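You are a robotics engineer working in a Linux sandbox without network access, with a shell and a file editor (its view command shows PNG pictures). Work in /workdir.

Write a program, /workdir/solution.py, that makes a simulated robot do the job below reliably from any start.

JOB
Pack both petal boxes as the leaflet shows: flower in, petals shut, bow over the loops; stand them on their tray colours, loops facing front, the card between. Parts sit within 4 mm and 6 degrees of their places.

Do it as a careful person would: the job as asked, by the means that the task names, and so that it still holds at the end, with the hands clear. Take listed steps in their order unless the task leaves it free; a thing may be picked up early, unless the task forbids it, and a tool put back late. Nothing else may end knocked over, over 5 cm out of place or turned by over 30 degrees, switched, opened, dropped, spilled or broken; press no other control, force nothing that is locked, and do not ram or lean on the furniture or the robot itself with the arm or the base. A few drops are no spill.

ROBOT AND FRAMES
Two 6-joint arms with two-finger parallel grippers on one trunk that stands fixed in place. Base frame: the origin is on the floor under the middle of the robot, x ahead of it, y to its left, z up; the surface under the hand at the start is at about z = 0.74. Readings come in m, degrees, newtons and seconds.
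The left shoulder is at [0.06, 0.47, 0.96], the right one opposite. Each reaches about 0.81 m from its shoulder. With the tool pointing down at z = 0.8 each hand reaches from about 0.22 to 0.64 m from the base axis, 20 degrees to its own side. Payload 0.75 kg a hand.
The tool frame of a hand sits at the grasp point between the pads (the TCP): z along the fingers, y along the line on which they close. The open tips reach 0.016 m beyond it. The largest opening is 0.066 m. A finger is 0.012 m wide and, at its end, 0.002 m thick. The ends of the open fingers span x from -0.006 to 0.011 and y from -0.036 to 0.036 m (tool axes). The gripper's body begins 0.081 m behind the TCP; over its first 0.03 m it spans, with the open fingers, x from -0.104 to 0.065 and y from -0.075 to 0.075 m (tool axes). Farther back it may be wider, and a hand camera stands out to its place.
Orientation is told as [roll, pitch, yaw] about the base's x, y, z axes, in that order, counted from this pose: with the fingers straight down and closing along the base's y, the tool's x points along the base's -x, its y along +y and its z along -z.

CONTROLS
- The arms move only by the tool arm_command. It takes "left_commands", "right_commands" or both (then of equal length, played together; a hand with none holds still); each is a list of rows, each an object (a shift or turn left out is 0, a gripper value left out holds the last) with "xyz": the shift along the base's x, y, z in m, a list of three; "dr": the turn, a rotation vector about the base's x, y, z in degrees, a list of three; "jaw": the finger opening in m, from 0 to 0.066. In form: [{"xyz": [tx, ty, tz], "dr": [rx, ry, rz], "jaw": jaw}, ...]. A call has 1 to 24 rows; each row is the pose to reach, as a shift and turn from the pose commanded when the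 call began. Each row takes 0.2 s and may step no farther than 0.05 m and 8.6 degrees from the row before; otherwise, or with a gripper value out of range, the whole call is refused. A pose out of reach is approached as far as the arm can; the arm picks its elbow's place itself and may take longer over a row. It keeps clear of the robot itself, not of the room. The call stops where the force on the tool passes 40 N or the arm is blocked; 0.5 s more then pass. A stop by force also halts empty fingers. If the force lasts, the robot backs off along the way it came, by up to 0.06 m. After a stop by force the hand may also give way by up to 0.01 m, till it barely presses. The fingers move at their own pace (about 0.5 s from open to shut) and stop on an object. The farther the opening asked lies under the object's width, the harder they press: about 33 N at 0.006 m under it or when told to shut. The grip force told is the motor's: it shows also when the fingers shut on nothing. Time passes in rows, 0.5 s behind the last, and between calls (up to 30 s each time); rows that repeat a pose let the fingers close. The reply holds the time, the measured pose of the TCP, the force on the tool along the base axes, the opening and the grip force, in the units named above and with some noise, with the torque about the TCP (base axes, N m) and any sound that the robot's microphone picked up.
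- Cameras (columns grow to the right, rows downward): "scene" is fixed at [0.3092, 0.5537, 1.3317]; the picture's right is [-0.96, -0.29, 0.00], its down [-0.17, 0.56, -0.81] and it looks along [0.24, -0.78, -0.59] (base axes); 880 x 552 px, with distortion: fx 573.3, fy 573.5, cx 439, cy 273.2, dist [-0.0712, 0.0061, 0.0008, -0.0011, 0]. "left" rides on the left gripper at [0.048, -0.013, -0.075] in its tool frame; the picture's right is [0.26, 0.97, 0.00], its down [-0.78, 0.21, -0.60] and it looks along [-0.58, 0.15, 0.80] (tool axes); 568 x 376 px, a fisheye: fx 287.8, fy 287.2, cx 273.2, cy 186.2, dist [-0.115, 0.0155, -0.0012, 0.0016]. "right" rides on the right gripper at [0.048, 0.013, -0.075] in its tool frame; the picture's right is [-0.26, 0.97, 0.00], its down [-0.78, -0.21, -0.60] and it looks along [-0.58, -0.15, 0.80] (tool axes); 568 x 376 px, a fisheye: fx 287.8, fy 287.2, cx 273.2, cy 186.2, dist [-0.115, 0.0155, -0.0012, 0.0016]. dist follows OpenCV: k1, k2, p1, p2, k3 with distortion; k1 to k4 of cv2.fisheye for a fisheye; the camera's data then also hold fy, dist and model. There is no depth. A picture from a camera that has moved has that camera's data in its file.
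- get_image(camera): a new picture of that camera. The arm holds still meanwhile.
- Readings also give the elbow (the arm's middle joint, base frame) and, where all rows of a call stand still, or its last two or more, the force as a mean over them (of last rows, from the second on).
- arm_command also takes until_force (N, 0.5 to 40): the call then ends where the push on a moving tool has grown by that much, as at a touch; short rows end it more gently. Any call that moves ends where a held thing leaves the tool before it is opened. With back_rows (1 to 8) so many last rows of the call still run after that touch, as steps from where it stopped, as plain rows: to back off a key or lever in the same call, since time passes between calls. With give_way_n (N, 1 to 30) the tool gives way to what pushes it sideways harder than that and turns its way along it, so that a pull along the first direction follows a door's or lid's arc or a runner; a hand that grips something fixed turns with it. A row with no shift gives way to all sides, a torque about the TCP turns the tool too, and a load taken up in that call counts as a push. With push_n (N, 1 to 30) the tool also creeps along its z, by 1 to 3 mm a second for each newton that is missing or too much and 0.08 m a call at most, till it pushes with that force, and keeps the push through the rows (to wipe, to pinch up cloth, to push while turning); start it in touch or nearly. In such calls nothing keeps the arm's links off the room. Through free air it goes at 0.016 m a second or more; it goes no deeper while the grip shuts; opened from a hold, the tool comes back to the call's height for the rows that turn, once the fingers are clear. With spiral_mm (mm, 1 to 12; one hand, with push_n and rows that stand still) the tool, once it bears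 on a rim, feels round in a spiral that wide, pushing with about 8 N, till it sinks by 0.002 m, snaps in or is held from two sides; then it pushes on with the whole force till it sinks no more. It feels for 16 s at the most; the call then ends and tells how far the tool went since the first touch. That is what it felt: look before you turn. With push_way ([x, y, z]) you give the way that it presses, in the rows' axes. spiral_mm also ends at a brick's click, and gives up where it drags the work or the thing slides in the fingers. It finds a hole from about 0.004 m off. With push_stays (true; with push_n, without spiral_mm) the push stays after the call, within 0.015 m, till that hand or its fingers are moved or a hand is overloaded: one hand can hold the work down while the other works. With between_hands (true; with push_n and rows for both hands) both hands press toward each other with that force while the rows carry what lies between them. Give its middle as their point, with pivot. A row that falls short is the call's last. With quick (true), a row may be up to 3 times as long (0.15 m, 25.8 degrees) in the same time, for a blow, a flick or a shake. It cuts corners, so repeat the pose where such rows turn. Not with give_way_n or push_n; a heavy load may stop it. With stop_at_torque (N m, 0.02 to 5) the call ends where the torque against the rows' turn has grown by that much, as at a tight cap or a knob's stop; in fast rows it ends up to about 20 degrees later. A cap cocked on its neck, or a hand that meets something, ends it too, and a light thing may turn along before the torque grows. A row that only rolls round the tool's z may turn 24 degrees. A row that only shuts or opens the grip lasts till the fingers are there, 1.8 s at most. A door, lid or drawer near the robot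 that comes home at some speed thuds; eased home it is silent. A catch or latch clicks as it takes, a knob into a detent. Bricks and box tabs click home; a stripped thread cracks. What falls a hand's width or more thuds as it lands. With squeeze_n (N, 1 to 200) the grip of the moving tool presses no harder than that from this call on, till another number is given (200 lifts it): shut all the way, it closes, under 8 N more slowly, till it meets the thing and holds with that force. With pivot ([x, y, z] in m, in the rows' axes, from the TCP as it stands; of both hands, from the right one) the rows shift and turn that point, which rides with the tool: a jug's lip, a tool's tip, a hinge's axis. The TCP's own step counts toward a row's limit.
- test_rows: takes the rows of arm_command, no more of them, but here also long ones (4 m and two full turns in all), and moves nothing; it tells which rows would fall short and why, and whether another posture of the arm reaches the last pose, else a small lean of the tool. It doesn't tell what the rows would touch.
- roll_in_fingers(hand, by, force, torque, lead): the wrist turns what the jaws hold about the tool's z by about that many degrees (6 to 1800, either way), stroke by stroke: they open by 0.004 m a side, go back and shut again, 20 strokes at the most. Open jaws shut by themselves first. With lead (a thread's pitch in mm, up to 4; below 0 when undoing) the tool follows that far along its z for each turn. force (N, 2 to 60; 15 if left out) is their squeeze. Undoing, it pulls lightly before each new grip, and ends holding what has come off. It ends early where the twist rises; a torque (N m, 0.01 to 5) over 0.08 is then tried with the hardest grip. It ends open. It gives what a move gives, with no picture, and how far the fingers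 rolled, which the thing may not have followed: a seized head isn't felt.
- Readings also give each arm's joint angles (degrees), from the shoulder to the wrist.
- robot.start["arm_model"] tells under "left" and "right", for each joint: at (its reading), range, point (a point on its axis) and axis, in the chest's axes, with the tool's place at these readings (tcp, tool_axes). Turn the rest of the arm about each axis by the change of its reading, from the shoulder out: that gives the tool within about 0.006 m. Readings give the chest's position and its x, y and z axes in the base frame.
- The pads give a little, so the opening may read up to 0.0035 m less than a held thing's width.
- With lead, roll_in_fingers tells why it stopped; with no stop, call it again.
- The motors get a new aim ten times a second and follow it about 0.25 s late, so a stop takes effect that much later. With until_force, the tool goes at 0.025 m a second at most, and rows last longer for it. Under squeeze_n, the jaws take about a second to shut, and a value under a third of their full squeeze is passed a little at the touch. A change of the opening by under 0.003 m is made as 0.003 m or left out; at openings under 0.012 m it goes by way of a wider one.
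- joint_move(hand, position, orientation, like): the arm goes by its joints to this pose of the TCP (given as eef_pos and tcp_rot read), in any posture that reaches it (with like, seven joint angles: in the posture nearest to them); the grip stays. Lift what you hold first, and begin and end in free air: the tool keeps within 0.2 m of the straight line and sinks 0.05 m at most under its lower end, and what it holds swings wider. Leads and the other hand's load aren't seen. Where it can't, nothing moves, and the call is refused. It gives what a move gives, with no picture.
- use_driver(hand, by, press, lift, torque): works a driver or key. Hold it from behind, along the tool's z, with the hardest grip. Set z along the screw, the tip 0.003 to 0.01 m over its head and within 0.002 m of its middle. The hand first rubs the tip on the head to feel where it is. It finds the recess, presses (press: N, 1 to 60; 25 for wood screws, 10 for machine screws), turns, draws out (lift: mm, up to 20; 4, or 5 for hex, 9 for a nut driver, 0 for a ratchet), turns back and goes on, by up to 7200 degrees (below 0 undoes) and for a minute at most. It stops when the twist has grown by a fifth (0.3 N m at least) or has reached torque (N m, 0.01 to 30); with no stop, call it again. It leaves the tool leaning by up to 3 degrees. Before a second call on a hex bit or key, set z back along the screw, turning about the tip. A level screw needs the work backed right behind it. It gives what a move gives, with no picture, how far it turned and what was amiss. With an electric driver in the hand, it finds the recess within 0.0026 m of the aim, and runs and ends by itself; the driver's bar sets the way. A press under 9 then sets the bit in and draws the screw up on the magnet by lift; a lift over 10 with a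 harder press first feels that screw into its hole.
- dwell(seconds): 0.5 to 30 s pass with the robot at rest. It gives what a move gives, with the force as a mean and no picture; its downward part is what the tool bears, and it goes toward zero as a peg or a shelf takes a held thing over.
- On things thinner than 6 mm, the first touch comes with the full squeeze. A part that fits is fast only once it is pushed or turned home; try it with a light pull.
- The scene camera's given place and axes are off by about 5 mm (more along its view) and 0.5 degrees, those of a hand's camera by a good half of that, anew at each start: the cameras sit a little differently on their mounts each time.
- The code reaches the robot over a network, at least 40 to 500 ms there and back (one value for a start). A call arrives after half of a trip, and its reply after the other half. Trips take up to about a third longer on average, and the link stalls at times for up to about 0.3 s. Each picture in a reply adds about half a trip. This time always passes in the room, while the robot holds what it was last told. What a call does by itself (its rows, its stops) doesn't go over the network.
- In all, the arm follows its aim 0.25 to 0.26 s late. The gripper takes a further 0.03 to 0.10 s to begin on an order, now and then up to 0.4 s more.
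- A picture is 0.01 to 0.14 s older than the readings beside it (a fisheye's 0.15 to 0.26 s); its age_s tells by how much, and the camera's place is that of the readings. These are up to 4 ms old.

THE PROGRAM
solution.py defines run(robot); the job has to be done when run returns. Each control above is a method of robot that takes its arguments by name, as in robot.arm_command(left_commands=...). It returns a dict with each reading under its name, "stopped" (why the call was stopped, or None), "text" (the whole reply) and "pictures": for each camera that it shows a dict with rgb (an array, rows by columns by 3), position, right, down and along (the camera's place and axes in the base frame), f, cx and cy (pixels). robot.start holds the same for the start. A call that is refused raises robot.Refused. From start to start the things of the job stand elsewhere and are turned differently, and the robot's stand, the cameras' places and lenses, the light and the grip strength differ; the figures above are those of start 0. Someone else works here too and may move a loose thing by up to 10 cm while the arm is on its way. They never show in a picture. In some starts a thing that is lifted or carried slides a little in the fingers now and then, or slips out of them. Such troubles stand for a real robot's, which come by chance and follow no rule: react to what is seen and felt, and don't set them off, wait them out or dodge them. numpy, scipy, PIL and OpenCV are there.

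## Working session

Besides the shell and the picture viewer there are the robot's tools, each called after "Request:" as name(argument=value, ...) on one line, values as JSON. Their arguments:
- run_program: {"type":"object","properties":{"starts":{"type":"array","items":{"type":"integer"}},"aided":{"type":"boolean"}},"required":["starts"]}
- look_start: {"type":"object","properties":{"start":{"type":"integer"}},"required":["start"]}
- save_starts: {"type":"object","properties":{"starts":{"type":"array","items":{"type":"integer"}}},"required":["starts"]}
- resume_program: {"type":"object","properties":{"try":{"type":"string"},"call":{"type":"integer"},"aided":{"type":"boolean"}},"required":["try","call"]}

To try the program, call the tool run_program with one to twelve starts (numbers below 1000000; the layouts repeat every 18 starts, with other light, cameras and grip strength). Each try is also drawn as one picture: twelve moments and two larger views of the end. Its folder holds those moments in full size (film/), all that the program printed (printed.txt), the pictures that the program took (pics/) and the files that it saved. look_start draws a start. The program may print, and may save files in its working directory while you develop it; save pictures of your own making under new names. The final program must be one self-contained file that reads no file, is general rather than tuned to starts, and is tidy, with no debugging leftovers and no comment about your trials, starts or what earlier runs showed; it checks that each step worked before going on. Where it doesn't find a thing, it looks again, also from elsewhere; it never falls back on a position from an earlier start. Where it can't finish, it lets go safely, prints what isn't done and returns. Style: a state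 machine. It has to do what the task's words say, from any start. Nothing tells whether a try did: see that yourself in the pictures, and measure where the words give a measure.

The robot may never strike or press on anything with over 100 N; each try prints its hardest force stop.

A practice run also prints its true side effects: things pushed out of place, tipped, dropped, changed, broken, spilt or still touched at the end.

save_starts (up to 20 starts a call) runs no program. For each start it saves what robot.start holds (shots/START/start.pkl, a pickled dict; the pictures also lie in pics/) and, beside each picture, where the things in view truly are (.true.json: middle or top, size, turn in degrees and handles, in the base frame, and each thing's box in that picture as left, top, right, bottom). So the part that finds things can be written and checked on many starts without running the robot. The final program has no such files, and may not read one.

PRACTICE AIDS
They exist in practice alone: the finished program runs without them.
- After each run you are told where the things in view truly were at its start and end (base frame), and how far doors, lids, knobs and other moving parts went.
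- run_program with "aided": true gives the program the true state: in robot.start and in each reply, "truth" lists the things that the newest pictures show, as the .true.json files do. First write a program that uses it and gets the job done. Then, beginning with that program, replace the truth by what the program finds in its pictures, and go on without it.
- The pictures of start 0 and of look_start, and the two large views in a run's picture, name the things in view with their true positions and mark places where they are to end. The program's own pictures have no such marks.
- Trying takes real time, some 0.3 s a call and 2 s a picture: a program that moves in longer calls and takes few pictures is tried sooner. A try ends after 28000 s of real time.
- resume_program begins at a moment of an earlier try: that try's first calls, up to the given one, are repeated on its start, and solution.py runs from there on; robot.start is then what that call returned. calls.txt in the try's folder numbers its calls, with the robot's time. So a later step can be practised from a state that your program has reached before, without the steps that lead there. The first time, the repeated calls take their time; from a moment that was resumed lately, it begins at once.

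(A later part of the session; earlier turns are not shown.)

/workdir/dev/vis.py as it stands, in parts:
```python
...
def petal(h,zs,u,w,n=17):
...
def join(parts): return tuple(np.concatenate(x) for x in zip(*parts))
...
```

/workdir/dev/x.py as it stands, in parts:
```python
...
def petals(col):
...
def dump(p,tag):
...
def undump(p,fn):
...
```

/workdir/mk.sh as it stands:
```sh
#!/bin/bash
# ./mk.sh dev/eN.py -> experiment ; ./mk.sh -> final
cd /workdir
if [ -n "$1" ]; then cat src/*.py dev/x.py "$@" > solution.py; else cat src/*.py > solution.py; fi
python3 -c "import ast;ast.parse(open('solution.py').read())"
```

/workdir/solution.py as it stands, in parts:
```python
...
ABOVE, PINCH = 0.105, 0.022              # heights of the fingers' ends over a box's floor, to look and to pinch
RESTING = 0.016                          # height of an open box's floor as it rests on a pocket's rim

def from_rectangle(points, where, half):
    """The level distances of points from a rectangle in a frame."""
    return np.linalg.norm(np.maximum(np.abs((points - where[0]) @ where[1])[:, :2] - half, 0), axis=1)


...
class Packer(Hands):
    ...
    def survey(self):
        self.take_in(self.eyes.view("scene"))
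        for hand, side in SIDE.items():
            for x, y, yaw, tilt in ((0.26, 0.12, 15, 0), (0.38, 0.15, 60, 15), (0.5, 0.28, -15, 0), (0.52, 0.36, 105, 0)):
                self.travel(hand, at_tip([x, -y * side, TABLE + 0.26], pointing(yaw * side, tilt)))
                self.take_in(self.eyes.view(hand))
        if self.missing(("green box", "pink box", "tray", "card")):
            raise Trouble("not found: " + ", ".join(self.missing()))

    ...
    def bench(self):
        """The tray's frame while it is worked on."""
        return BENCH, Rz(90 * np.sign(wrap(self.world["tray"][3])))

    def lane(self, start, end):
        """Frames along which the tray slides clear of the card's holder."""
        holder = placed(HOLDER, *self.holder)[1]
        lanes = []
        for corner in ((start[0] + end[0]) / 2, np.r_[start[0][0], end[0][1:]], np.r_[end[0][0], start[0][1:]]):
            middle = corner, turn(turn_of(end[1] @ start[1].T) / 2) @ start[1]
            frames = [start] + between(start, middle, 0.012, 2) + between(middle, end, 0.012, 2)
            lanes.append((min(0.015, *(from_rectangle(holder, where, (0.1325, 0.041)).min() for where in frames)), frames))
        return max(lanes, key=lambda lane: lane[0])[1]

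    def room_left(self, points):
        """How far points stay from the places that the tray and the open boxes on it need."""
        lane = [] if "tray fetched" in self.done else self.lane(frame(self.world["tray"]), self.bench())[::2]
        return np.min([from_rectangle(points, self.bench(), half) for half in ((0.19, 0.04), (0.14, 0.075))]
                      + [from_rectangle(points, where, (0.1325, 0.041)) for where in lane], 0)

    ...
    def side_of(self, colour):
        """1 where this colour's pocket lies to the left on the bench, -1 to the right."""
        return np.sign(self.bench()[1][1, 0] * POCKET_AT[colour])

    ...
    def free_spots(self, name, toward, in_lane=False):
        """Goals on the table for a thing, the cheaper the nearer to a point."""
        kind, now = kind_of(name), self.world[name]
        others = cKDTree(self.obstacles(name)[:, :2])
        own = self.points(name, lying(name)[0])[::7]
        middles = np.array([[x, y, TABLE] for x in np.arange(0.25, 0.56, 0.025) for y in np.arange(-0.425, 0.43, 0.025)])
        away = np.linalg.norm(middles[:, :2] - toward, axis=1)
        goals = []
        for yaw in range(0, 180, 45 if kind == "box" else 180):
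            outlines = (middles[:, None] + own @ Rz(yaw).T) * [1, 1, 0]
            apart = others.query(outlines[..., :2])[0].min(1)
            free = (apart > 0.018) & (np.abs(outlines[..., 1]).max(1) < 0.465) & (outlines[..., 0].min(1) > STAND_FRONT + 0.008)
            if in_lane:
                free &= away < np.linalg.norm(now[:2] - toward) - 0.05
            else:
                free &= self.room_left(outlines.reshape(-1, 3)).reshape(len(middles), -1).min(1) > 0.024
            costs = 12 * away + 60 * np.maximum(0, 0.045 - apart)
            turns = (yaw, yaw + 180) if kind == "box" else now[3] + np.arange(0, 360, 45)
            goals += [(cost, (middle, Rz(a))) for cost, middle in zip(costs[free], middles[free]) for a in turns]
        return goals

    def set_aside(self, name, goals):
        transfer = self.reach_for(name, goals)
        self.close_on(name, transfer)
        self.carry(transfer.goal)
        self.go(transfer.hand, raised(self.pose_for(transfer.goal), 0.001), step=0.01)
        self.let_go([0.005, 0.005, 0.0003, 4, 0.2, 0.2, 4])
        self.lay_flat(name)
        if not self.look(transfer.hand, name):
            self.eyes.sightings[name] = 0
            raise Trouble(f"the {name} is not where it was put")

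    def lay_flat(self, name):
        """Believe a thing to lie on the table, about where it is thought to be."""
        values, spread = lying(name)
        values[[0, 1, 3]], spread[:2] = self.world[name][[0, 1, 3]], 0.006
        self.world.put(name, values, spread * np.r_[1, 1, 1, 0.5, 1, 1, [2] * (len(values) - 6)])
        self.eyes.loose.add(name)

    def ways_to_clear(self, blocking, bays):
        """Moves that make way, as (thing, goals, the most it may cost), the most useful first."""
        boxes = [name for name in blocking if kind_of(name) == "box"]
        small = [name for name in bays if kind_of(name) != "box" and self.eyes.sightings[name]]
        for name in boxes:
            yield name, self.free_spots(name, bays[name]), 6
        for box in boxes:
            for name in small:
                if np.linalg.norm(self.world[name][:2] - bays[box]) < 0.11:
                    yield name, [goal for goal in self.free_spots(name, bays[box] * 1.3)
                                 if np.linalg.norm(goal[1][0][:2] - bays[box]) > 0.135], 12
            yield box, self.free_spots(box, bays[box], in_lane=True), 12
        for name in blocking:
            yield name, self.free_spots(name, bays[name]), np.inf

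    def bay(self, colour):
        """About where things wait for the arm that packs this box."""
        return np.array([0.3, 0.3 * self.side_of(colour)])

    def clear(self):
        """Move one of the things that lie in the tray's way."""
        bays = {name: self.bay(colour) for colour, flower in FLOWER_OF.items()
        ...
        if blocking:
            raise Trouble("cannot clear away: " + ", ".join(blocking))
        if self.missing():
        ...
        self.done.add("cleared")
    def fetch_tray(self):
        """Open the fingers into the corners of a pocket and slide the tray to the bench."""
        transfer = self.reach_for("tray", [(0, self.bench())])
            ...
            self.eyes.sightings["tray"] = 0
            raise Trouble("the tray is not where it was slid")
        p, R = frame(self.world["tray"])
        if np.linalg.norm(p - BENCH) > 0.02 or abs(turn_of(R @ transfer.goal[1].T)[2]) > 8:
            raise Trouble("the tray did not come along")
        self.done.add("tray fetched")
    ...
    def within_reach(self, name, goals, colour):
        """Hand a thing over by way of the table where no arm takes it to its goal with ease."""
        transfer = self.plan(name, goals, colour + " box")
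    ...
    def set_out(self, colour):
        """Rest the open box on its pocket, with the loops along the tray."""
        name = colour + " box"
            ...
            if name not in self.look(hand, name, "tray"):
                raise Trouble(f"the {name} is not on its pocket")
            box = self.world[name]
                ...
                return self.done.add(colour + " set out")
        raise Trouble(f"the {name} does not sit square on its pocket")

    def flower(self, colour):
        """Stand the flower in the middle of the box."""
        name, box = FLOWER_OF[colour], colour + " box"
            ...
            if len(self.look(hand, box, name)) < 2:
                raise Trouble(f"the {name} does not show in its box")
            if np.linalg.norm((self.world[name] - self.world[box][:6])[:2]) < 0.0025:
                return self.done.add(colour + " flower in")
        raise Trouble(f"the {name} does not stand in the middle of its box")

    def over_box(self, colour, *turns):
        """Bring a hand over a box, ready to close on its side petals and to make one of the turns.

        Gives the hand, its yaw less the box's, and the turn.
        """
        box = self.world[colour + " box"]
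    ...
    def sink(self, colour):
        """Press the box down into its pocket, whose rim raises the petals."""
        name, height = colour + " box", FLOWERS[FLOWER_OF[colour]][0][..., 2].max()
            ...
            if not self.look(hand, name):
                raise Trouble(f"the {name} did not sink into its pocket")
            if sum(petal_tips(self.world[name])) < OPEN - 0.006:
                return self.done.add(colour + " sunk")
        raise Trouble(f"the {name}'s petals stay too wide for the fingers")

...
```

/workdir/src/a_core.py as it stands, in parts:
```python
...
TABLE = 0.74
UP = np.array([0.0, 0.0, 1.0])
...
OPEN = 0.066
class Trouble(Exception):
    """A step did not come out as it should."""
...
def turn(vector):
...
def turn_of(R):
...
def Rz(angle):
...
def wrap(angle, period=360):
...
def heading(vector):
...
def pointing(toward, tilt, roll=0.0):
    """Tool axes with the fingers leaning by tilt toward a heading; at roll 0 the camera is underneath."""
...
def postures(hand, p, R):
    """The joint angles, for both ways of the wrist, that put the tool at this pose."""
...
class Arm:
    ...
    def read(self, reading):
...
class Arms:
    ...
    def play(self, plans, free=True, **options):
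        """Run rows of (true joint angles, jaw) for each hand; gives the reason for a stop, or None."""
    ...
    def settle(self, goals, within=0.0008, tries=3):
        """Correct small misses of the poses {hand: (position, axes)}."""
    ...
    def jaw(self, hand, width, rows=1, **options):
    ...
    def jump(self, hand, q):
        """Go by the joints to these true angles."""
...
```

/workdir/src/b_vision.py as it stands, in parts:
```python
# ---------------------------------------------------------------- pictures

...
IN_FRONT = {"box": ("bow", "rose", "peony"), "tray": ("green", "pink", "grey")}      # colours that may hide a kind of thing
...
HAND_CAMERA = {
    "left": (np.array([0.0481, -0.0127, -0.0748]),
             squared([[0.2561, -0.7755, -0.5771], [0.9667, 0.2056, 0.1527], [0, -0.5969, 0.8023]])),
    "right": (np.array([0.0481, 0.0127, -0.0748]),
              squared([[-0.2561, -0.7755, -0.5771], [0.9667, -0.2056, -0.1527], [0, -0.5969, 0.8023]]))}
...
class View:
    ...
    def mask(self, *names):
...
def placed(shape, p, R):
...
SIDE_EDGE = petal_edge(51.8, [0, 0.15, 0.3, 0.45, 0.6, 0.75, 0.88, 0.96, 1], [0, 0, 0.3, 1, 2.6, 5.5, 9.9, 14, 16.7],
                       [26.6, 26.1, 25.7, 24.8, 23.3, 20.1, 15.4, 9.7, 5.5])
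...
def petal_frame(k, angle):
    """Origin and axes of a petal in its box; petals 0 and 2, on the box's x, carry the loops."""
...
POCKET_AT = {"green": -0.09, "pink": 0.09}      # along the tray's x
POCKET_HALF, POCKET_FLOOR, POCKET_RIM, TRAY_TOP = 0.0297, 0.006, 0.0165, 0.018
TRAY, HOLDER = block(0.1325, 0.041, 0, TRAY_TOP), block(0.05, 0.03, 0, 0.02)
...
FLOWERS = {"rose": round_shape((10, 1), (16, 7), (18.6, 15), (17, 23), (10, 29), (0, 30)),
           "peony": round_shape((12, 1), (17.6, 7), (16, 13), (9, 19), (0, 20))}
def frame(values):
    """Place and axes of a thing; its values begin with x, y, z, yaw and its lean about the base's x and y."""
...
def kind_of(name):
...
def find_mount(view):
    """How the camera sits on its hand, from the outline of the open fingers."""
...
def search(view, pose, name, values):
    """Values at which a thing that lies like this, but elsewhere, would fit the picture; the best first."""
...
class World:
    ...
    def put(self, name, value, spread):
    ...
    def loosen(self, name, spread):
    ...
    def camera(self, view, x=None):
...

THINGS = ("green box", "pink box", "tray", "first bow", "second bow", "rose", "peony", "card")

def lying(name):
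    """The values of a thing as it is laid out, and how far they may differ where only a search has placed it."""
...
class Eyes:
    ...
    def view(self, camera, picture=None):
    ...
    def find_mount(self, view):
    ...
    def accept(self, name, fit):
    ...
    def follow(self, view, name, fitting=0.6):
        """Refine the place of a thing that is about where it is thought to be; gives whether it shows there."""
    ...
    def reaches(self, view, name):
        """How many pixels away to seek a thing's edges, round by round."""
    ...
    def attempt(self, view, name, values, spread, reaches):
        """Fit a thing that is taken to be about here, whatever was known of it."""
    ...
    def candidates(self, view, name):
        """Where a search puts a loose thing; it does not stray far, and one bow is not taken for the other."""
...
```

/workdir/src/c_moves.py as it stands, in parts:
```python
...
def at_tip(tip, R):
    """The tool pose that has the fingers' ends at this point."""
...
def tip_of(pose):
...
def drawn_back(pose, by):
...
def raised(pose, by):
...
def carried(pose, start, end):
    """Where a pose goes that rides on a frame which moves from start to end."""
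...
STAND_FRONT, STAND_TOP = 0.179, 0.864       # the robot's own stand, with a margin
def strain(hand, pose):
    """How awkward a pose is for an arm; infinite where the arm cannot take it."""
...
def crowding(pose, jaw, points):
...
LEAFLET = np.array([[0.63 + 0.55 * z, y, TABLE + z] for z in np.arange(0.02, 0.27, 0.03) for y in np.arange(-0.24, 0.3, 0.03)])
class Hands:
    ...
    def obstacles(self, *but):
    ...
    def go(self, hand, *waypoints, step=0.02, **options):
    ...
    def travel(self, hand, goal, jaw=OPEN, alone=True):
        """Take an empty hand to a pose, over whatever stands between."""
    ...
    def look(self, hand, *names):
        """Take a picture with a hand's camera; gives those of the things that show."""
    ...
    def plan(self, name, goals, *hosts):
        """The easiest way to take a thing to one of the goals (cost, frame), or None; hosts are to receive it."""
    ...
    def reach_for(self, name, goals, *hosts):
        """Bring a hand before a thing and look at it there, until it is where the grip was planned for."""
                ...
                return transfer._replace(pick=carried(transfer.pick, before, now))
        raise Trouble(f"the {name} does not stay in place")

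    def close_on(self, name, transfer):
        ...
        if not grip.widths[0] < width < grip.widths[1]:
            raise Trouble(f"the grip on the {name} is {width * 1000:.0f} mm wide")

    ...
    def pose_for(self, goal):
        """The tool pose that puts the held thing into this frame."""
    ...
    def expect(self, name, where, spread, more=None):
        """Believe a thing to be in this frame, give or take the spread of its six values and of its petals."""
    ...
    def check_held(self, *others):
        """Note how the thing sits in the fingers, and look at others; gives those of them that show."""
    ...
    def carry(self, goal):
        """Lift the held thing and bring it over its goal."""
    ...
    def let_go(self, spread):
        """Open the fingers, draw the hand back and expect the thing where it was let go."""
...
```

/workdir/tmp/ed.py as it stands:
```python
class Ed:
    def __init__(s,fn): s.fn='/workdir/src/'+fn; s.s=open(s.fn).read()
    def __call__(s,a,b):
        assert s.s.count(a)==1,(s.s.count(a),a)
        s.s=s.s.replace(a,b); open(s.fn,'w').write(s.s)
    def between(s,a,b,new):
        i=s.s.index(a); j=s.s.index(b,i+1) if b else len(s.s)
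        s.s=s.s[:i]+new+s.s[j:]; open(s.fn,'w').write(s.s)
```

View /workdir/tmp/s.png

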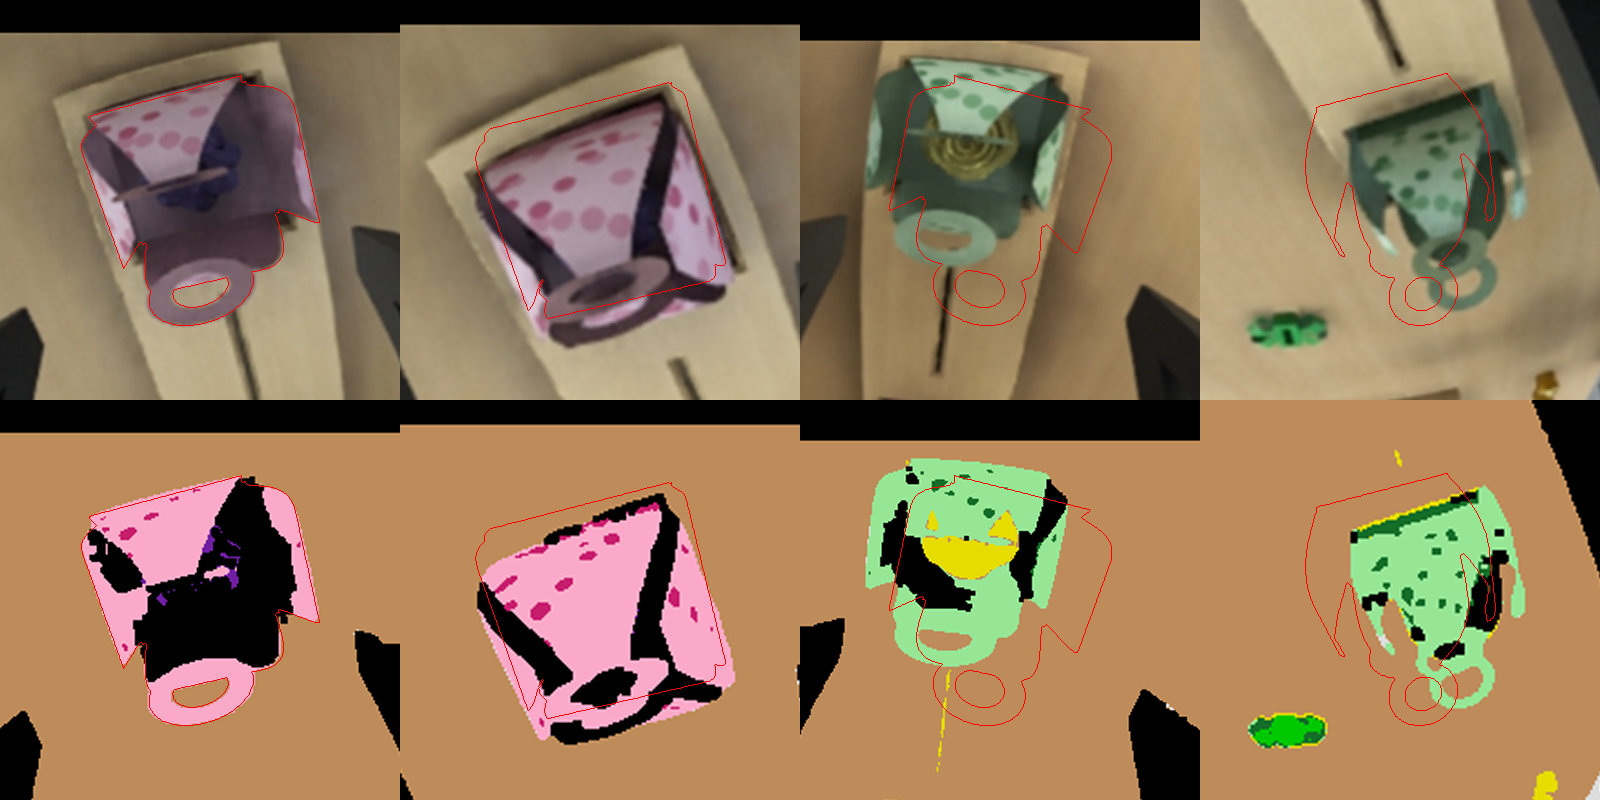

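```bash
cd /workdir && python3 - <<'E'
exec(open('/workdir/tmp/ed.py').read())
e=Ed('b_vision.py')
e('''        close = np.abs(r) < (2.5 if kind in ("flower", "bow") else 1.5)
''','''        pixel = np.linalg.norm(pose[0] - x[own][:3] - UP * 0.03) / view.lens.f[0]
        close = np.abs(r) < (max(2.5, 0.0015 / pixel) if kind in ("flower", "bow") else max(1.5, 0.0007 / pixel))
''')
e('''    covered = view.dark | (view.mask("green", "pink") & (kind != "box"))
''','''    covered = view.dark | view.mask(*IN_FRONT.get(kind, ("green", "pink")))
''')
e.between('''    def candidates(self''',None,'''    def candidates(self, view, name, values):
        """Where a search puts a thing; it does not stray far, and one bow is not taken for the other."""
        world, known, pose = self.world, self.sightings[name], self.world.camera(view)
        twins = [world[other] for other in BOWS if name in BOWS and other != name and self.sightings[other]]

        def apart(a, b):
            a, b = a[:3] - pose[0], b[:3] - pose[0]
            return np.linalg.norm(a - b * a[2] / b[2])
        for start in search(view, pose, name, values)[:4]:
            away = apart(start, world[name]) if known else 0.04
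            if (away < 0.15 and all(apart(start, twin) > min(away, 0.04) for twin in twins)
                    and (name in self.loose or abs(start[3] - values[3]) < 35)):
                yield start

    def sight(self, view, name):
        """Look for a thing, also away from its known place; gives whether it shows."""
        world, loose = self.world, name in self.loose
        if self.sightings[name] and self.follow(view, name, 0.75 if loose else 0.6):
            return True
        values, spread = lying(name)
        values[3] = world[name][3]
        if not loose:
            values, spread = world[name], np.r_[spread[:2], world.spread(name)[2], spread[3], world.spread(name)[4:]]
        fits = []
        for start in list(self.candidates(view, name, values)):
            fit = world.fit(view, name, start, (5, 4, 3, 3)) if self.sightings[name] else None
            if fit is None or fit.surprise > 40:
                fit = self.attempt(view, name, start, spread, (5, 4, 3, 3) if loose else self.reaches(view, name))
            fits.append(fit)
        fits = [fit for fit in fits if fit.fitting > 0.6 and fit.in_sight > 0.45]
        return bool(fits) and self.accept(name, max(fits, key=lambda fit: fit.fitting))
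''')
e('''THINGS = ("green box", "pink box", "tray", "first bow", "second bow", "rose", "peony", "card")''','''BOWS = ("first bow", "second bow")
THINGS = ("green box", "pink box", "tray", *BOWS, "rose", "peony", "card")''')

e=Ed('c_moves.py')
e('''    def rest_pose(self''','''    def hover(self, hand, pose):
        """Stop exactly at a pose in free air."""
        self.go(hand, pose, pose)
        self.arms.settle({hand: pose})

    def rest_pose(self''')
e('''        self.last_view = view = self.eyes.view(hand)
''','''        view = self.eyes.view(hand)
''')
e('''        self.holding = None         # the hand, the thing in it, and the thing's frame in the tool's
''','''        self.holding = None         # the hand, the thing in it, and the thing's frame in the tool's
        self.packed = set()         # things that have become part of a box
''')
e('''if self.eyes.sightings[name] and name not in but]''','''if self.eyes.sightings[name] and name not in (*but, *self.packed)]''')
e('''        self.holding = hand, name, carried(frame(self.world[name]), self.arms[hand].pose, (np.zeros(3), np.eye(3)))
        if not grip''','''        self.hold(hand, name)
        if not grip''')
e('''    def held_frame(self):''','''    def hold(self, hand, name):
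        """Note how a thing sits between the fingers, which have drawn it to their middle."""
        p, R = carried(frame(self.world[name]), self.arms[hand].pose, (np.zeros(3), np.eye(3)))
        self.holding = hand, name, (p, R)

    def held_frame(self):''')
E
cat > src/d_job.py <<'E'


# ---------------------------------------------------------------- the job

FLOWER_OF = {"green": "rose", "pink": "peony"}
BENCH = np.array([0.33, 0.0, TABLE])     # here both hands can point straight down into the tray
RESTING = 0.016                          # height of an open box's floor as it rests on a pocket's rim
ABOVE, PINCH, BOW_SEAT = 0.105, 0.022, 0.058     # heights over a box's floor: fingers to look and to pinch, the bow
CAGE = 0.036                             # the fingers' opening round a corner of the tray


def from_rectangle(points, where, half):
    """The level distances of points from a rectangle in a frame."""
    return np.linalg.norm(np.maximum(np.abs((points - where[0]) @ where[1])[:, :2] - half, 0), axis=1)


def side_profile(angle):
    """Distances from the box's middle, and heights, along a side petal."""
    origin, axes = petal_frame(0, angle)
    return (origin + SIDE_EDGE @ axes.T).T[::2]


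def petal_tips(box):
    return [side_profile(angle)[0, -1] for angle in box[[7, 9]]]


def pocket_under(box):
    """The middle of the floor of the pocket against whose walls a box's petals lean."""
    out = (POCKET_RIM - POCKET_FLOOR) * np.sin(np.radians(box[6:]))
    return np.r_[box[:2], TABLE + POCKET_FLOOR] + Rz(box[3]) @ np.r_[out[:2] - out[2:], 0] / 2


def nearest(goals, to):
    return min(goals, key=lambda goal: np.abs(goal[1][1] - to[1]).sum())[1]


class Packer(Hands):
    """The steps of the job; each checks its own outcome and raises Trouble where it is amiss."""

    def __init__(self, robot):
        super().__init__(robot)
        self.robot = robot
        self.tray_home = None
        self.tray_fetched = False
        self.bows = {}

    # ------------------------------------------------------------ looking

    def missing(self, names=THINGS):
        return [name for name in names if self.eyes.sightings[name] < 2]

    def take_in(self, view):
        for name in THINGS:
            if name in self.eyes.loose:
                self.eyes.sight(view, name)
        if self.eyes.sightings["card"] and "card" in self.eyes.loose:
            card = self.world["card"]
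            self.holder = np.r_[card[:2], TABLE], Rz(card[3])

    def wake(self):
        start = self.robot.start["pictures"]
        for hand in SIDE:
            self.eyes.find_mount(self.eyes.view(hand, start[hand]))
        self.take_in(self.eyes.view("scene", start["scene"]))
        for hand in SIDE:
            self.arms.jump(hand, postures(hand, *raised(self.rest_pose(hand), 0.025))[0])

    def survey(self):
        self.take_in(self.eyes.view("scene"))
        for hand, side in SIDE.items():
            for x, y, yaw, tilt in ((0.26, 0.12, 15, 0), (0.38, 0.15, 60, 15), (0.5, 0.28, -15, 0), (0.52, 0.36, 105, 0)):
                self.travel(hand, at_tip([x, -y * side, TABLE + 0.26], pointing(yaw * side, tilt)))
                self.take_in(self.eyes.view(hand))
        if self.missing(("green box", "pink box", "tray", "card")):
            raise Trouble("not found: " + ", ".join(self.missing()))

    # ------------------------------------------------------------ making room

    def bench(self):
        """The tray's frame while it is worked on."""
        return BENCH, Rz(90 * np.sign(wrap(self.world["tray"][3])))

    def lane(self, start, end):
        """Frames along which the tray slides clear of the card's holder."""
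        holder = placed(HOLDER, *self.holder)[1]
        lanes = []
        for corner in ((start[0] + end[0]) / 2, np.r_[start[0][0], end[0][1:]], np.r_[end[0][0], start[0][1:]]):
            middle = corner, turn(turn_of(end[1] @ start[1].T) / 2) @ start[1]
            frames = [start] + between(start, middle, 0.012, 2) + between(middle, end, 0.012, 2)
            lanes.append((min(0.015, *(from_rectangle(holder, where, (0.1325, 0.041)).min() for where in frames)), frames))
        return max(lanes, key=lambda lane: lane[0])[1]

    def room_left(self, points):
        """How far points stay from the places that the tray and the open boxes on it need."""
        lane = [] if self.tray_fetched else self.lane(frame(self.world["tray"]), self.bench())[::2]
        return np.min([from_rectangle(points, self.bench(), half) for half in ((0.19, 0.04), (0.14, 0.075))]
                      + [from_rectangle(points, where, (0.1325, 0.041)) for where in lane], 0)

    def pocket(self, colour, z=0.0):
        p, R = frame(self.world["tray"])
        return p + R @ [POCKET_AT[colour], 0, z]

    def side_of(self, colour):
        """1 where this colour's pocket lies to the left on the bench, -1 to the right."""
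        return np.sign(self.bench()[1][1, 0] * POCKET_AT[colour])

    def bow_of(self, colour):
        spare = [name for name in BOWS if name not in self.bows.values()]
        return self.bows.get(colour) or max(spare, key=lambda name: self.world[name][1] * self.side_of(colour))

    def free_spots(self, name, toward, in_lane=False):
        """Goals on the table for a thing, the cheaper the nearer to a point."""
        kind, now = kind_of(name), self.world[name]
        others = cKDTree(self.obstacles(name)[:, :2])
        own = self.points(name, lying(name)[0])[::7]
        middles = np.array([[x, y, TABLE] for x in np.arange(0.25, 0.56, 0.025) for y in np.arange(-0.425, 0.43, 0.025)])
        away = np.linalg.norm(middles[:, :2] - toward, axis=1)
        goals = []
        for yaw in range(0, 180, 45 if kind == "box" else 180):
            outlines = (middles[:, None] + own @ Rz(yaw).T) * [1, 1, 0]
            apart = others.query(outlines[..., :2])[0].min(1)
            free = (apart > 0.018) & (np.abs(outlines[..., 1]).max(1) < 0.465) & (outlines[..., 0].min(1) > STAND_FRONT + 0.008)
            if in_lane:
                free &= away < np.linalg.norm(now[:2] - toward) - 0.05
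            else:
                free &= self.room_left(outlines.reshape(-1, 3)).reshape(len(middles), -1).min(1) > 0.024
            costs = 12 * away + 60 * np.maximum(0, 0.045 - apart)
            turns = (yaw, yaw + 180) if kind == "box" else now[3] + np.arange(0, 360, 45)
            goals += [(cost, (middle, Rz(a))) for cost, middle in zip(costs[free], middles[free]) for a in turns]
        return goals

    def set_aside(self, name, goals):
        transfer = self.reach_for(name, goals)
        self.close_on(name, transfer)
        self.carry(transfer.goal)
        self.go(transfer.hand, raised(self.pose_for(transfer.goal), 0.001), step=0.01)
        self.let_go([0.005, 0.005, 0.0003, 4, 0.2, 0.2, 4])
        self.lay_flat(name)
        if not self.look(transfer.hand, name):
            self.eyes.sightings[name] = 0
            raise Trouble(f"the {name} is not where it was put")

    def lay_flat(self, name):
        """Believe a thing to lie on the table, about where it is thought to be."""
        values, spread = lying(name)
        values[[0, 1, 3]], spread[:2] = self.world[name][[0, 1, 3]], 0.006
        self.world.put(name, values, spread * np.r_[1, 1, 1, 0.5, 1, 1, [2] * (len(values) - 6)])
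        self.eyes.loose.add(name)

    def ways_to_clear(self, blocking, bays):
        """Moves that make way, as (thing, goals, the most it may cost), the most useful first."""
        boxes = [name for name in blocking if kind_of(name) == "box"]
        small = [name for name in bays if kind_of(name) != "box" and self.eyes.sightings[name]]
        for name in boxes:
            yield name, self.free_spots(name, bays[name]), 6
        for box in boxes:
            for name in small:
                if np.linalg.norm(self.world[name][:2] - bays[box]) < 0.11:
                    yield name, [goal for goal in self.free_spots(name, bays[box] * 1.3)
                                 if np.linalg.norm(goal[1][0][:2] - bays[box]) > 0.135], 12
            yield box, self.free_spots(box, bays[box], in_lane=True), 12
        for name in blocking:
            yield name, self.free_spots(name, bays[name]), np.inf

    def bay(self, colour):
        """About where things wait for the arm that packs this box."""
        return np.array([0.3, 0.3 * self.side_of(colour)])

    def clear(self):
        """Move the things that lie in the tray's way."""
        for _ in range(14):
            bays = {name: self.bay(colour) for colour, flower in FLOWER_OF.items()
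                    for name in (colour + " box", flower, self.bow_of(colour)) if name in self.eyes.loose}
            blocking = [name for name in THINGS if name in bays and self.eyes.sightings[name]
                        and self.room_left(self.points(name)).min() < 0.012]
            if not blocking:
                break
            for name, goals, limit in self.ways_to_clear(blocking, bays):
                transfer = self.plan(name, goals)
                if transfer and transfer.cost < limit:
                    self.set_aside(name, goals)
                    break
            else:
                break
        if blocking:
            raise Trouble("cannot clear away: " + ", ".join(blocking))
        if self.missing():
            raise Trouble("not found: " + ", ".join(self.missing()))

    def fetch_tray(self):
        """Open the fingers into the corners of a pocket and slide the tray to the bench."""
        transfer = self.reach_for("tray", [(0, self.bench())])
        hand, start = transfer.hand, frame(self.world["tray"])
        self.tray_home = self.tray_home or start
        self.close_on("tray", transfer)
        self.go(hand, *[self.pose_for(where) for where in self.lane(start, transfer.goal)], free=False)
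        self.let_go([0.005, 0.005, 0.0003, 3, 0.2, 0.2])
        self.lay_flat("tray")
        if not self.look(hand, "tray"):
            self.eyes.sightings["tray"] = 0
            raise Trouble("the tray is not where it was slid")
        p, R = frame(self.world["tray"])
        if np.linalg.norm(p - BENCH) > 0.02 or abs(turn_of(R @ transfer.goal[1].T)[2]) > 8:
            raise Trouble("the tray did not come along")
        self.tray_fetched = True

    # ------------------------------------------------------------ the flowers

    def within_reach(self, name, goals, colour):
        """Hand a thing over by way of the table where no arm takes it to its goal with ease."""
        transfer = self.plan(name, goals, colour + " box")
        if name in self.eyes.loose and (transfer is None or transfer.cost > 7):
            self.set_aside(name, self.free_spots(name, self.bay(colour)))

    def set_out(self, colour):
        """Rest the open box on its pocket, with the loops along the tray."""
        name = colour + " box"

        def goals():
            return [(0, (self.pocket(colour, RESTING), Rz(self.world["tray"][3] + a))) for a in (0, 180)]
        self.within_reach(name, goals(), colour)
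        for _ in range(4):
            transfer = self.reach_for(name, goals())
            hand = transfer.hand
            self.close_on(name, transfer)
            self.carry(transfer.goal)
            self.check_held("tray")
            place = self.pose_for(nearest(goals(), transfer.goal))
            self.hover(hand, raised(place, 0.03))
            self.go(hand, raised(place, 0.002), step=0.008)
            self.let_go([0.003, 0.003, 0.0007, 3, 2, 2, 9])
            if name not in self.look(hand, name, "tray"):
                raise Trouble(f"the {name} is not on its pocket")
            box = self.world[name]
            if (np.linalg.norm((box[:3] - self.pocket(colour))[:2]) < 0.0035 and np.hypot(*box[4:6]) < 5
                    and abs(wrap(box[3] - self.world["tray"][3], 180)) < 4):
                return
        raise Trouble(f"the {name} does not sit square on its pocket")

    def flower(self, colour):
        """Stand the flower in the middle of the box."""
        name, box = FLOWER_OF[colour], colour + " box"

        def goals():
            return [(0, (self.world[box][:3] + UP * 0.001, Rz(self.world[name][3] + a))) for a in range(0, 360, 30)]
        self.within_reach(name, goals(), colour)
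        for _ in range(4):
            transfer = self.reach_for(name, goals(), box)
            hand = transfer.hand
            self.close_on(name, transfer)
            self.carry(transfer.goal)
            self.check_held(box)
            place = self.pose_for((self.world[box][:3] + UP * 0.001, transfer.goal[1]))
            self.hover(hand, raised(place, 0.01))
            self.go(hand, place, step=0.005)
            self.let_go([0.003, 0.003, 0.001, 0.1, 0.1, 0.1])
            if len(self.look(hand, box, name)) < 2:
                raise Trouble(f"the {name} does not show in its box")
            if np.linalg.norm(self.world[name][:2] - self.world[box][:2]) < 0.0025:
                return self.packed.add(name)
        raise Trouble(f"the {name} does not stand in the middle of its box")

    # ------------------------------------------------------------ the petals

    def over_box(self, colour, *turns):
        """Bring a hand over a box, ready to close on its side petals and to make one of the turns.

        Gives the hand, its yaw less the box's, and the turn.
        """
        name = colour + " box"
        for _ in range(3):
            box = self.world[name]
            _, hand, yaw, way = min((sum(strain(hand, at_tip(box[:3] + UP * z, pointing(box[3] + yaw + t, 0)))
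                                         for z in (PINCH, ABOVE) for t in (0, way)), hand, yaw, way)
                                    for hand in SIDE for yaw in (0, 180) for way in turns or [0])
            self.travel(hand, at_tip(box[:3] + UP * ABOVE, pointing(box[3] + yaw, 0)))
            if not self.look(hand, name):
                raise Trouble(f"the {name} does not show on the tray")
            if np.linalg.norm(self.world[name][:3] - box[:3]) < 0.008:
                return hand, yaw, way
        raise Trouble(f"the {name} does not stay in place")

    def sink(self, colour):
        """Press the box down into its pocket, whose rim raises the petals."""
        name, height = colour + " box", FLOWERS[FLOWER_OF[colour]][0][..., 2].max()
        hand, yaw, _ = self.over_box(colour)
        for deeper in (0.001, 0.003, 0.005):
            box = self.world[name]
            R, floor = pointing(box[3] + yaw, 3), np.r_[box[:2], TABLE + POCKET_FLOOR]
            self.arms.jaw(hand, 0)
            self.go(hand, at_tip(box[:3] + UP * (height + 0.008), R), step=0.012)
            self.go(hand, *[at_tip(floor + UP * (height - deeper), R)] * 2, step=0.002, free=False)
            self.go(hand, at_tip(floor + UP * ABOVE, R), (*at_tip(floor + UP * ABOVE, R), OPEN), step=0.012)
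            self.expect(name, (floor + UP * 0.002, Rz(box[3])), [0.002, 0.002, 0.0015, 2, 1.5, 1.5, 8], [17] * 4)
            if not self.look(hand, name):
                raise Trouble(f"the {name} did not sink into its pocket")
            if sum(petal_tips(self.world[name])) < OPEN - 0.006:
                return
        raise Trouble(f"the {name}'s petals stay too wide for the fingers")

    def square_yaw(self, colour):
        """The yaw nearest to a box's at which it is square with its pocket."""
        yaw = self.world[colour + " box"][3]
        return yaw + wrap(self.world["tray"][3] - yaw, 90)

    def pinch(self, hand, colour, yaw):
        """Slide the fingers down the outside of a box's side petals and press these shut."""
        name = colour + " box"
        box = self.world[name]
        R, tips, floor = pointing(box[3] + yaw, 0), petal_tips(box), pocket_under(box)
        between_tips = box[:3] + Rz(box[3]) @ [0, (tips[0] - tips[1]) / 2, 0]
        radii, heights = side_profile(9)
        self.go(hand, *[at_tip(between_tips + UP * z, R) for z in (0.066, 0.066, 0.052)], step=0.012)
        if box[[7, 9]].max() > 9:
            self.go(hand, *[(*at_tip(floor + UP * z, R), np.clip(2 * np.interp(z, heights, radii) + 0.003, 0.055, OPEN))
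                            for z in np.arange(0.052, PINCH, -0.004)], free=False, squeeze_n=5)
        self.hover(hand, at_tip(floor + UP * PINCH, R))
        width = self.arms.jaw(hand, 0, squeeze_n=6)
        if not 0.049 < width < 0.058:
            raise Trouble(f"the grip on the {name} is {width * 1000:.0f} mm wide")
        floor = floor + R[:, 1] * (R[:, 1] @ (tip_of(self.arms[hand].pose) - floor))
        self.expect(name, (floor, Rz(box[3])), [0.001] * 3 + [1] * 4, [0] * 4)
        self.hold(hand, name)

    def wedge(self, colour, way):
        """Twist the pinched box until its pocket's walls keep the petals shut, let go and look; gives whether they do."""
        hand, name, _ = self.holding
        square, floor = self.square_yaw(colour), np.r_[self.world[name][:2], TABLE + POCKET_FLOOR]
        poses = [self.pose_for((floor, Rz(square + way * twist))) for twist in (0, -4, -7, -7, 0, 4, 8, 8, 8)]
        self.go(hand, *poses, free=False)
        self.arms.jaw(hand, OPEN, 2)
        self.holding = None
        self.go(hand, raised(self.pose_for_box(poses[-1], floor, -4 * way), ABOVE - PINCH), step=0.015, squeeze_n=200)
        self.expect(name, (floor, Rz(square + 5 * way)), [0.002, 0.002, 0.0004, 2, 0.3, 0.3, 3], [1, 5, 1, 5])
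        self.follow_tray(hand, colour)
        return self.is_shut(colour)

    def pose_for_box(self, pose, floor, by):
        return carried(pose, (floor, np.eye(3)), (floor, Rz(by)))

    def is_shut(self, colour):
        box = self.world[colour + " box"]
        return box[[6, 8]].max() < 3 and box[[7, 9]].max() < 6.3

    def follow_tray(self, hand, colour):
        """Look at both boxes after the tray may have moved under this one, and place the tray by them."""
        names = [c + " box" for c in sorted(POCKET_AT, key=lambda c: c != colour)]
        self.world.loosen(names[1], [0.006, 0.003, 0, 2])
        if names[0] not in self.look(hand, *names):
            raise Trouble(f"the {names[0]} does not show in its pocket")
        green, pink = (pocket_under(self.world[c + " box"]) for c in POCKET_AT)
        self.expect("tray", (np.r_[(green + pink)[:2] / 2, TABLE], Rz(heading(pink - green))), [0.002, 0.002, 0.0003, 1, 0.2, 0.2])

    def shut(self, colour):
        """Press the side petals shut, then the loop petals."""
        for way in (1, -1, 1, -1, 1):
            hand, yaw, _ = self.over_box(colour)
            self.pinch(hand, colour, yaw)
            if self.wedge(colour, way):
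                return
        raise Trouble(f"the {colour} box's petals do not stay shut")

    # ------------------------------------------------------------ bows, places and card

    def seat_of_bow(self, colour, yaw=0):
        box = self.world[colour + " box"]
        return box[:3] + UP * BOW_SEAT, Rz(box[3] + yaw)

    def bow(self, colour):
        """Slide a bow down over both loops."""
        name, box = self.bow_of(colour), colour + " box"

        def goals():
            return [(0, self.seat_of_bow(colour, a)) for a in (0, 180)]
        self.within_reach(name, goals(), colour)
        transfer = self.reach_for(name, goals(), box)
        hand = transfer.hand
        self.close_on(name, transfer)
        self.carry(transfer.goal)
        p, R = self.arms[hand].pose
        self.go(hand, (p - 0.03 * R[:, 0] * [1, 1, 0], R))
        if not self.check_held(box):
            raise Trouble(f"the {box} does not show under its bow")
        place = self.pose_for(nearest(goals(), transfer.goal))
        self.go(hand, raised(place, 0.04))
        self.hover(hand, raised(place, 0.033))
        self.go(hand, *[raised(place, -0.002)] * 2, step=0.004, free=False)
        if self.arms[hand].pose[0][2] > place[0][2] + 0.005:
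            self.go(hand, raised(place, 0.04))
            raise Trouble(f"the bow does not slide over the {box}'s loops")
        self.let_go([0.002, 0.002, 0.002, 3, 3, 3])
        if len(self.look(hand, box, name)) < 2 or np.linalg.norm(self.world[name][:3] - self.seat_of_bow(colour)[0]) > 0.004:
            raise Trouble(f"the bow does not sit on the {box}")
        self.packed.add(name)
        self.bows[colour] = name

    def faces_front(self, colour):
        return abs(wrap(self.world[colour + " box"][3] - self.world["tray"][3], 180)) > 45

    def stand(self, colour):
        """Lift the box out of its pocket and stand it there with the loops facing front."""
        name = colour + " box"
        if not self.faces_front(colour):
            hand, yaw, way = self.over_box(colour, 90, -90)
            self.pinch(hand, colour, yaw)
            floor, square = self.world[name][:3], self.square_yaw(colour)
            self.go(hand, *[self.pose_for((floor + UP * z, Rz(square + t))) for z, t in ((0, 0), (0.021, 0), (0.021, 0), (0.021, way))],
                    step=0.007)
            self.check_held()
            self.hover(hand, self.pose_for((floor + UP * 0.017, Rz(square + way))))
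            self.go(hand, *[self.pose_for((floor - UP * 0.001, Rz(square + way)))] * 2, step=0.003, free=False)
            if self.held_frame()[0][2] > floor[2] + 0.004:
                raise Trouble(f"the {name} does not go into its pocket")
            self.expect(name, self.held_frame(), [0.001] * 3 + [1] * 4)
            self.wedge(colour, 1)
        if not self.is_shut(colour):
            self.shut(colour)

    def card(self):
        """Stand the card in the tray's slot, with the same face to the front."""
        def goal():
            tray, yaw = self.world["tray"], self.world["card"][3]
            return tray[:3] + UP * POCKET_FLOOR, Rz(yaw + wrap(tray[3] - yaw, 180))
        transfer = self.reach_for("card", [(0, goal())])
        hand = transfer.hand
        self.close_on("card", transfer)
        self.carry(transfer.goal)
        p, R = raised(self.pose_for(transfer.goal), 0.035)
        self.go(hand, raised(self.pose_for(transfer.goal), 0.035), (p - R[:, 1] * HAND_CAMERA[hand][0][1], R))
        if not self.check_held("tray"):
            raise Trouble("the slot does not show under the card")
        place = self.pose_for(goal())
        self.go(hand, raised(place, 0.022))
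        self.hover(hand, raised(place, 0.016))
        self.go(hand, place, place, step=0.002, free=False)
        if self.arms[hand].pose[0][2] > place[0][2] + 0.005:
            raise Trouble("the card does not go into its slot")
        self.let_go([0.002, 0.002, 0.002, 2, 3, 3])
        self.expect("card", goal(), [0.002, 0.002, 0.002, 2, 3, 3], [TRAY_TOP - POCKET_FLOOR])
        if not self.look(hand, "card") or np.linalg.norm(self.world["card"][:3] - goal()[0]) > 0.004:
            raise Trouble("the card does not stand in its slot")

    # ------------------------------------------------------------ tidying up

    def cage(self, hand, where, tilt):
        """The pose in which a hand's fingers straddle its near corner of the tray."""
        p, R = where[0], where[1] @ Rz(0 if where[1][1, 0] > 0 else 180)
        inward = R @ [SIDE[hand], -1, 0] / np.sqrt(2)
        tip = p + R @ [-0.1325 * SIDE[hand], 0.041, 0.009] + inward * (CAGE / 2 - 0.007)
        return at_tip(tip, pointing(heading(inward), tilt))

    def cage_path(self, hand, lane):
        """The cost and the poses of the easiest way for a hand to go along with the tray."""
        points = np.vstack([placed(HOLDER, *self.holder)[1], LEAFLET])
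        options = []
        for first in (15, 20, 25, 30):
            for last in range(first, 51, 5):
                poses = [self.cage(hand, where, tilt) for where, tilt in zip(lane, np.linspace(first, last, len(lane)))]
                ends = [drawn_back(poses[0], 0.05), drawn_back(poses[-1], 0.05)]
                options.append((max(strain(hand, pose) + crowding(pose, CAGE, points) for pose in poses + ends) + last / 30, poses))
        return min(options, key=lambda option: option[0])

    def way_home(self):
        """The tray's last frame and the poses of both hands for the way there."""
        start, (home, R) = frame(self.world["tray"]), self.tray_home
        options = []
        for short in ((0, 0), (-0.015, 0), (0, 0.015), (-0.015, 0.015), (-0.025, 0), (0, 0.025), (-0.02, 0.02)):
            lane = self.lane(start, (home + [*short, 0], R))
            paths = {hand: self.cage_path(hand, lane) for hand in SIDE}
            options.append((sum(cost for cost, _ in paths.values()) + 60 * np.hypot(*short), lane[-1],
                            {hand: poses for hand, (_, poses) in paths.items()}))
        cost, end, paths = min(options, key=lambda option: option[0])
        if cost == np.inf:
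            raise Trouble("the hands cannot push the tray back")
        return end, paths

    def both(self, paths, **options):
        stop = self.arms.play({hand: self.arms.plan(hand, path, 0.02) for hand, path in paths.items()}, **options)
        if stop:
            raise Trouble(f"the hands were stopped: {stop}")

    def return_tray(self):
        """Push the tray back to where it stood, with the fingers of each hand round one of its near corners."""
        start = frame(self.world["tray"])
        end, paths = self.way_home()
        for hand in sorted(SIDE, key=lambda hand: abs(self.arms[hand].pose[0][1])):
            self.travel(hand, drawn_back(paths[hand][0], 0.05), CAGE, alone=False)
        self.both({hand: [drawn_back(path[0], 0.015), path[0], path[0]] for hand, path in paths.items()})
        self.both(paths, free=False)
        for name in ("tray", "green box", "pink box", "card"):
            self.expect(name, carried(frame(self.world[name]), start, end), [0.005, 0.005, 0.0005, 2, 0.5, 0.5, 1.5])
        self.both({hand: [drawn_back(path[-1], 0.03), (*drawn_back(path[-1], 0.09), OPEN)] for hand, path in paths.items()})
E
cat > dev/e30.py <<'E'
def main(p):
    undump(p,'/workdir/runs/028_start9/s154.pkl'); p.tray_fetched=True; p.packed={'rose','peony'}; p.bows={}
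    p.sink('pink'); dump(p,'sunk')
    for f in (p.shut,p.bow,p.stand):
        for c in FLOWER_OF: f(c); dump(p,f.__name__+' '+c)
    p.card(); dump(p,'card'); p.return_tray(); dump(p,'home')
    for h in SIDE: p.look(h,'green box','pink box','card')
E
./mk.sh dev/e30.py
```

```text
(no output)
```

Request:
resume_program(try="028_start9", call=154, aided=true)

```text
start 9: the program ran to its end; ended at 461 s after 72 calls; force stops 0; side effects: favour bow a is still touched; picture: runs/030_start9/film.png
truly, at the start (base frame, m): wooden favour tray middle [0.51, -0.004, 0.749], turned -80.0 degrees; green favour box middle [0.374, -0.015, 0.74], turned 61.0 degrees; yellow wax rose middle [0.258, 0.172, 0.755], turned -19.0 degrees; ribbon bow middle [0.438, 0.282, 0.746], turned 169.0 degrees; pink favour box middle [0.398, -0.227, 0.74], turned 99.0 degrees; purple wax peony middle [0.394, -0.398, 0.75], turned -135.0 degrees; ribbon bow middle [0.259, -0.261, 0.746], turned 107.0 degrees; greeting card middle [0.519, -0.218, 0.773], turned -95.0 degrees; pink box front loop petal middle [0.407, -0.283, 0.757], turned to 72.1 degrees (shut 0.0, open 70.0); pink box left petal middle [0.348, -0.235, 0.752], turned to 72.2 degrees (shut 0.0, open 70.0); pink box right petal middle [0.448, -0.219, 0.752], turned to 72.2 degrees (shut 0.0, open 70.0); pink box back loop petal middle [0.389, -0.171, 0.757], turned to 72.1 degrees (shut 0.0, open 70.0); card holder middle [0.519, -0.218, 0.75], turned -95.0 degrees; green box left petal middle [0.33, 0.009, 0.752], turned to 72.2 degrees (shut 0.0, open 70.0); green box back loop petal middle [0.401, 0.035, 0.757], turned to 72.1 degrees (shut 0.0, open 70.0); green box front loop petal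 middle [0.346, -0.065, 0.757], turned to 72.1 degrees (shut 0.0, open 70.0)
truly, at the end (base frame, m): wooden favour tray middle [0.334, -0.001, 0.749], turned -87.0 degrees; green favour box middle [0.33, 0.089, 0.746], turned 90.0 degrees; yellow wax rose middle [0.331, 0.089, 0.762], turned -17.0 degrees; ribbon bow middle [0.327, 0.057, 0.853], turned 89.0 degrees; pink favour box middle [0.339, -0.091, 0.746], turned 97.0 degrees; purple wax peony middle [0.338, -0.091, 0.757], turned -130.0 degrees; ribbon bow middle [0.259, -0.261, 0.746], turned 107.0 degrees; greeting card middle [0.519, -0.218, 0.773], turned -95.0 degrees; green box front loop petal middle [0.33, 0.065, 0.78], turned to 4.1 degrees (shut 0.0, open 70.0); green box left petal middle [0.302, 0.089, 0.772], turned to 8.7 degrees (shut 0.0, open 70.0); green box back loop petal middle [0.33, 0.112, 0.78], turned to 4.1 degrees (shut 0.0, open 70.0); green box right petal middle [0.358, 0.089, 0.772], turned to 8.9 degrees (shut 0.0, open 70.0); pink box back loop petal middle [0.336, -0.07, 0.779], turned to 0.3 degrees (shut 0.0, open 70.0); pink box right petal middle [0.365, -0.088, 0.772], turned to 5.3 degrees (shut 0.0, open 70.0); pink box left petal middle [0.312, -0.094, 0.772], turned to 5.0 degrees (shut 0.0, open 70.0); pink box front loop petal middle [0.341, -0.112, 0.779], turned to 0.4 degrees (shut 0.0, open 70.0)
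truly, parts that move: pink box front loop petal turns from 0 (shut) to 70 (open) degrees: 72.1 at the start, -0 to 72.1 on the way, 0.4 at the end; pink box left petal turns from 0 (shut) to 70 (open) degrees: 72.2 at the start, -0 to 72.2 on the way, 5 at the end; pink box right petal turns from 0 (shut) to 70 (open) degrees: 72.2 at the start, -0 to 72.2 on the way, 5.3 at the end; pink box back loop petal turns from 0 (shut) to 70 (open) degrees: 72.1 at the start, -0 to 72.1 on the way, 0.3 at the end; green box left petal turns from 0 (shut) to 70 (open) degrees: 72.2 at the start, -0 to 72.2 on the way, 8.7 at the end; green box back loop petal turns from 0 (shut) to 70 (open) degrees: 72.1 at the start, -0 to 72.1 on the way, 4.1 at the end; green box front loop petal turns from 0 (shut) to 70 (open) degrees: 72.1 at the start, -0 to 72.1 on the way, 4.1 at the end; green box right petal turns from 0 (shut) to 70 (open) degrees: 16.6 at the start, -0 to 16.6 on the way, 8.9 at the end
Traceback (most recent call last):
  File "solution.py", line 1757, in run
    try: main(p)
         ~~~~^^^
  File "solution.py", line 1764, in main
    for c in FLOWER_OF: f(c); dump(p,f.__name__+' '+c)
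                        ~^^^
  File "solution.py", line 1577, in bow
    raise Trouble(f"the {box} does not show under its bow")
<run_path>.Trouble: the green box does not show under its bow
```

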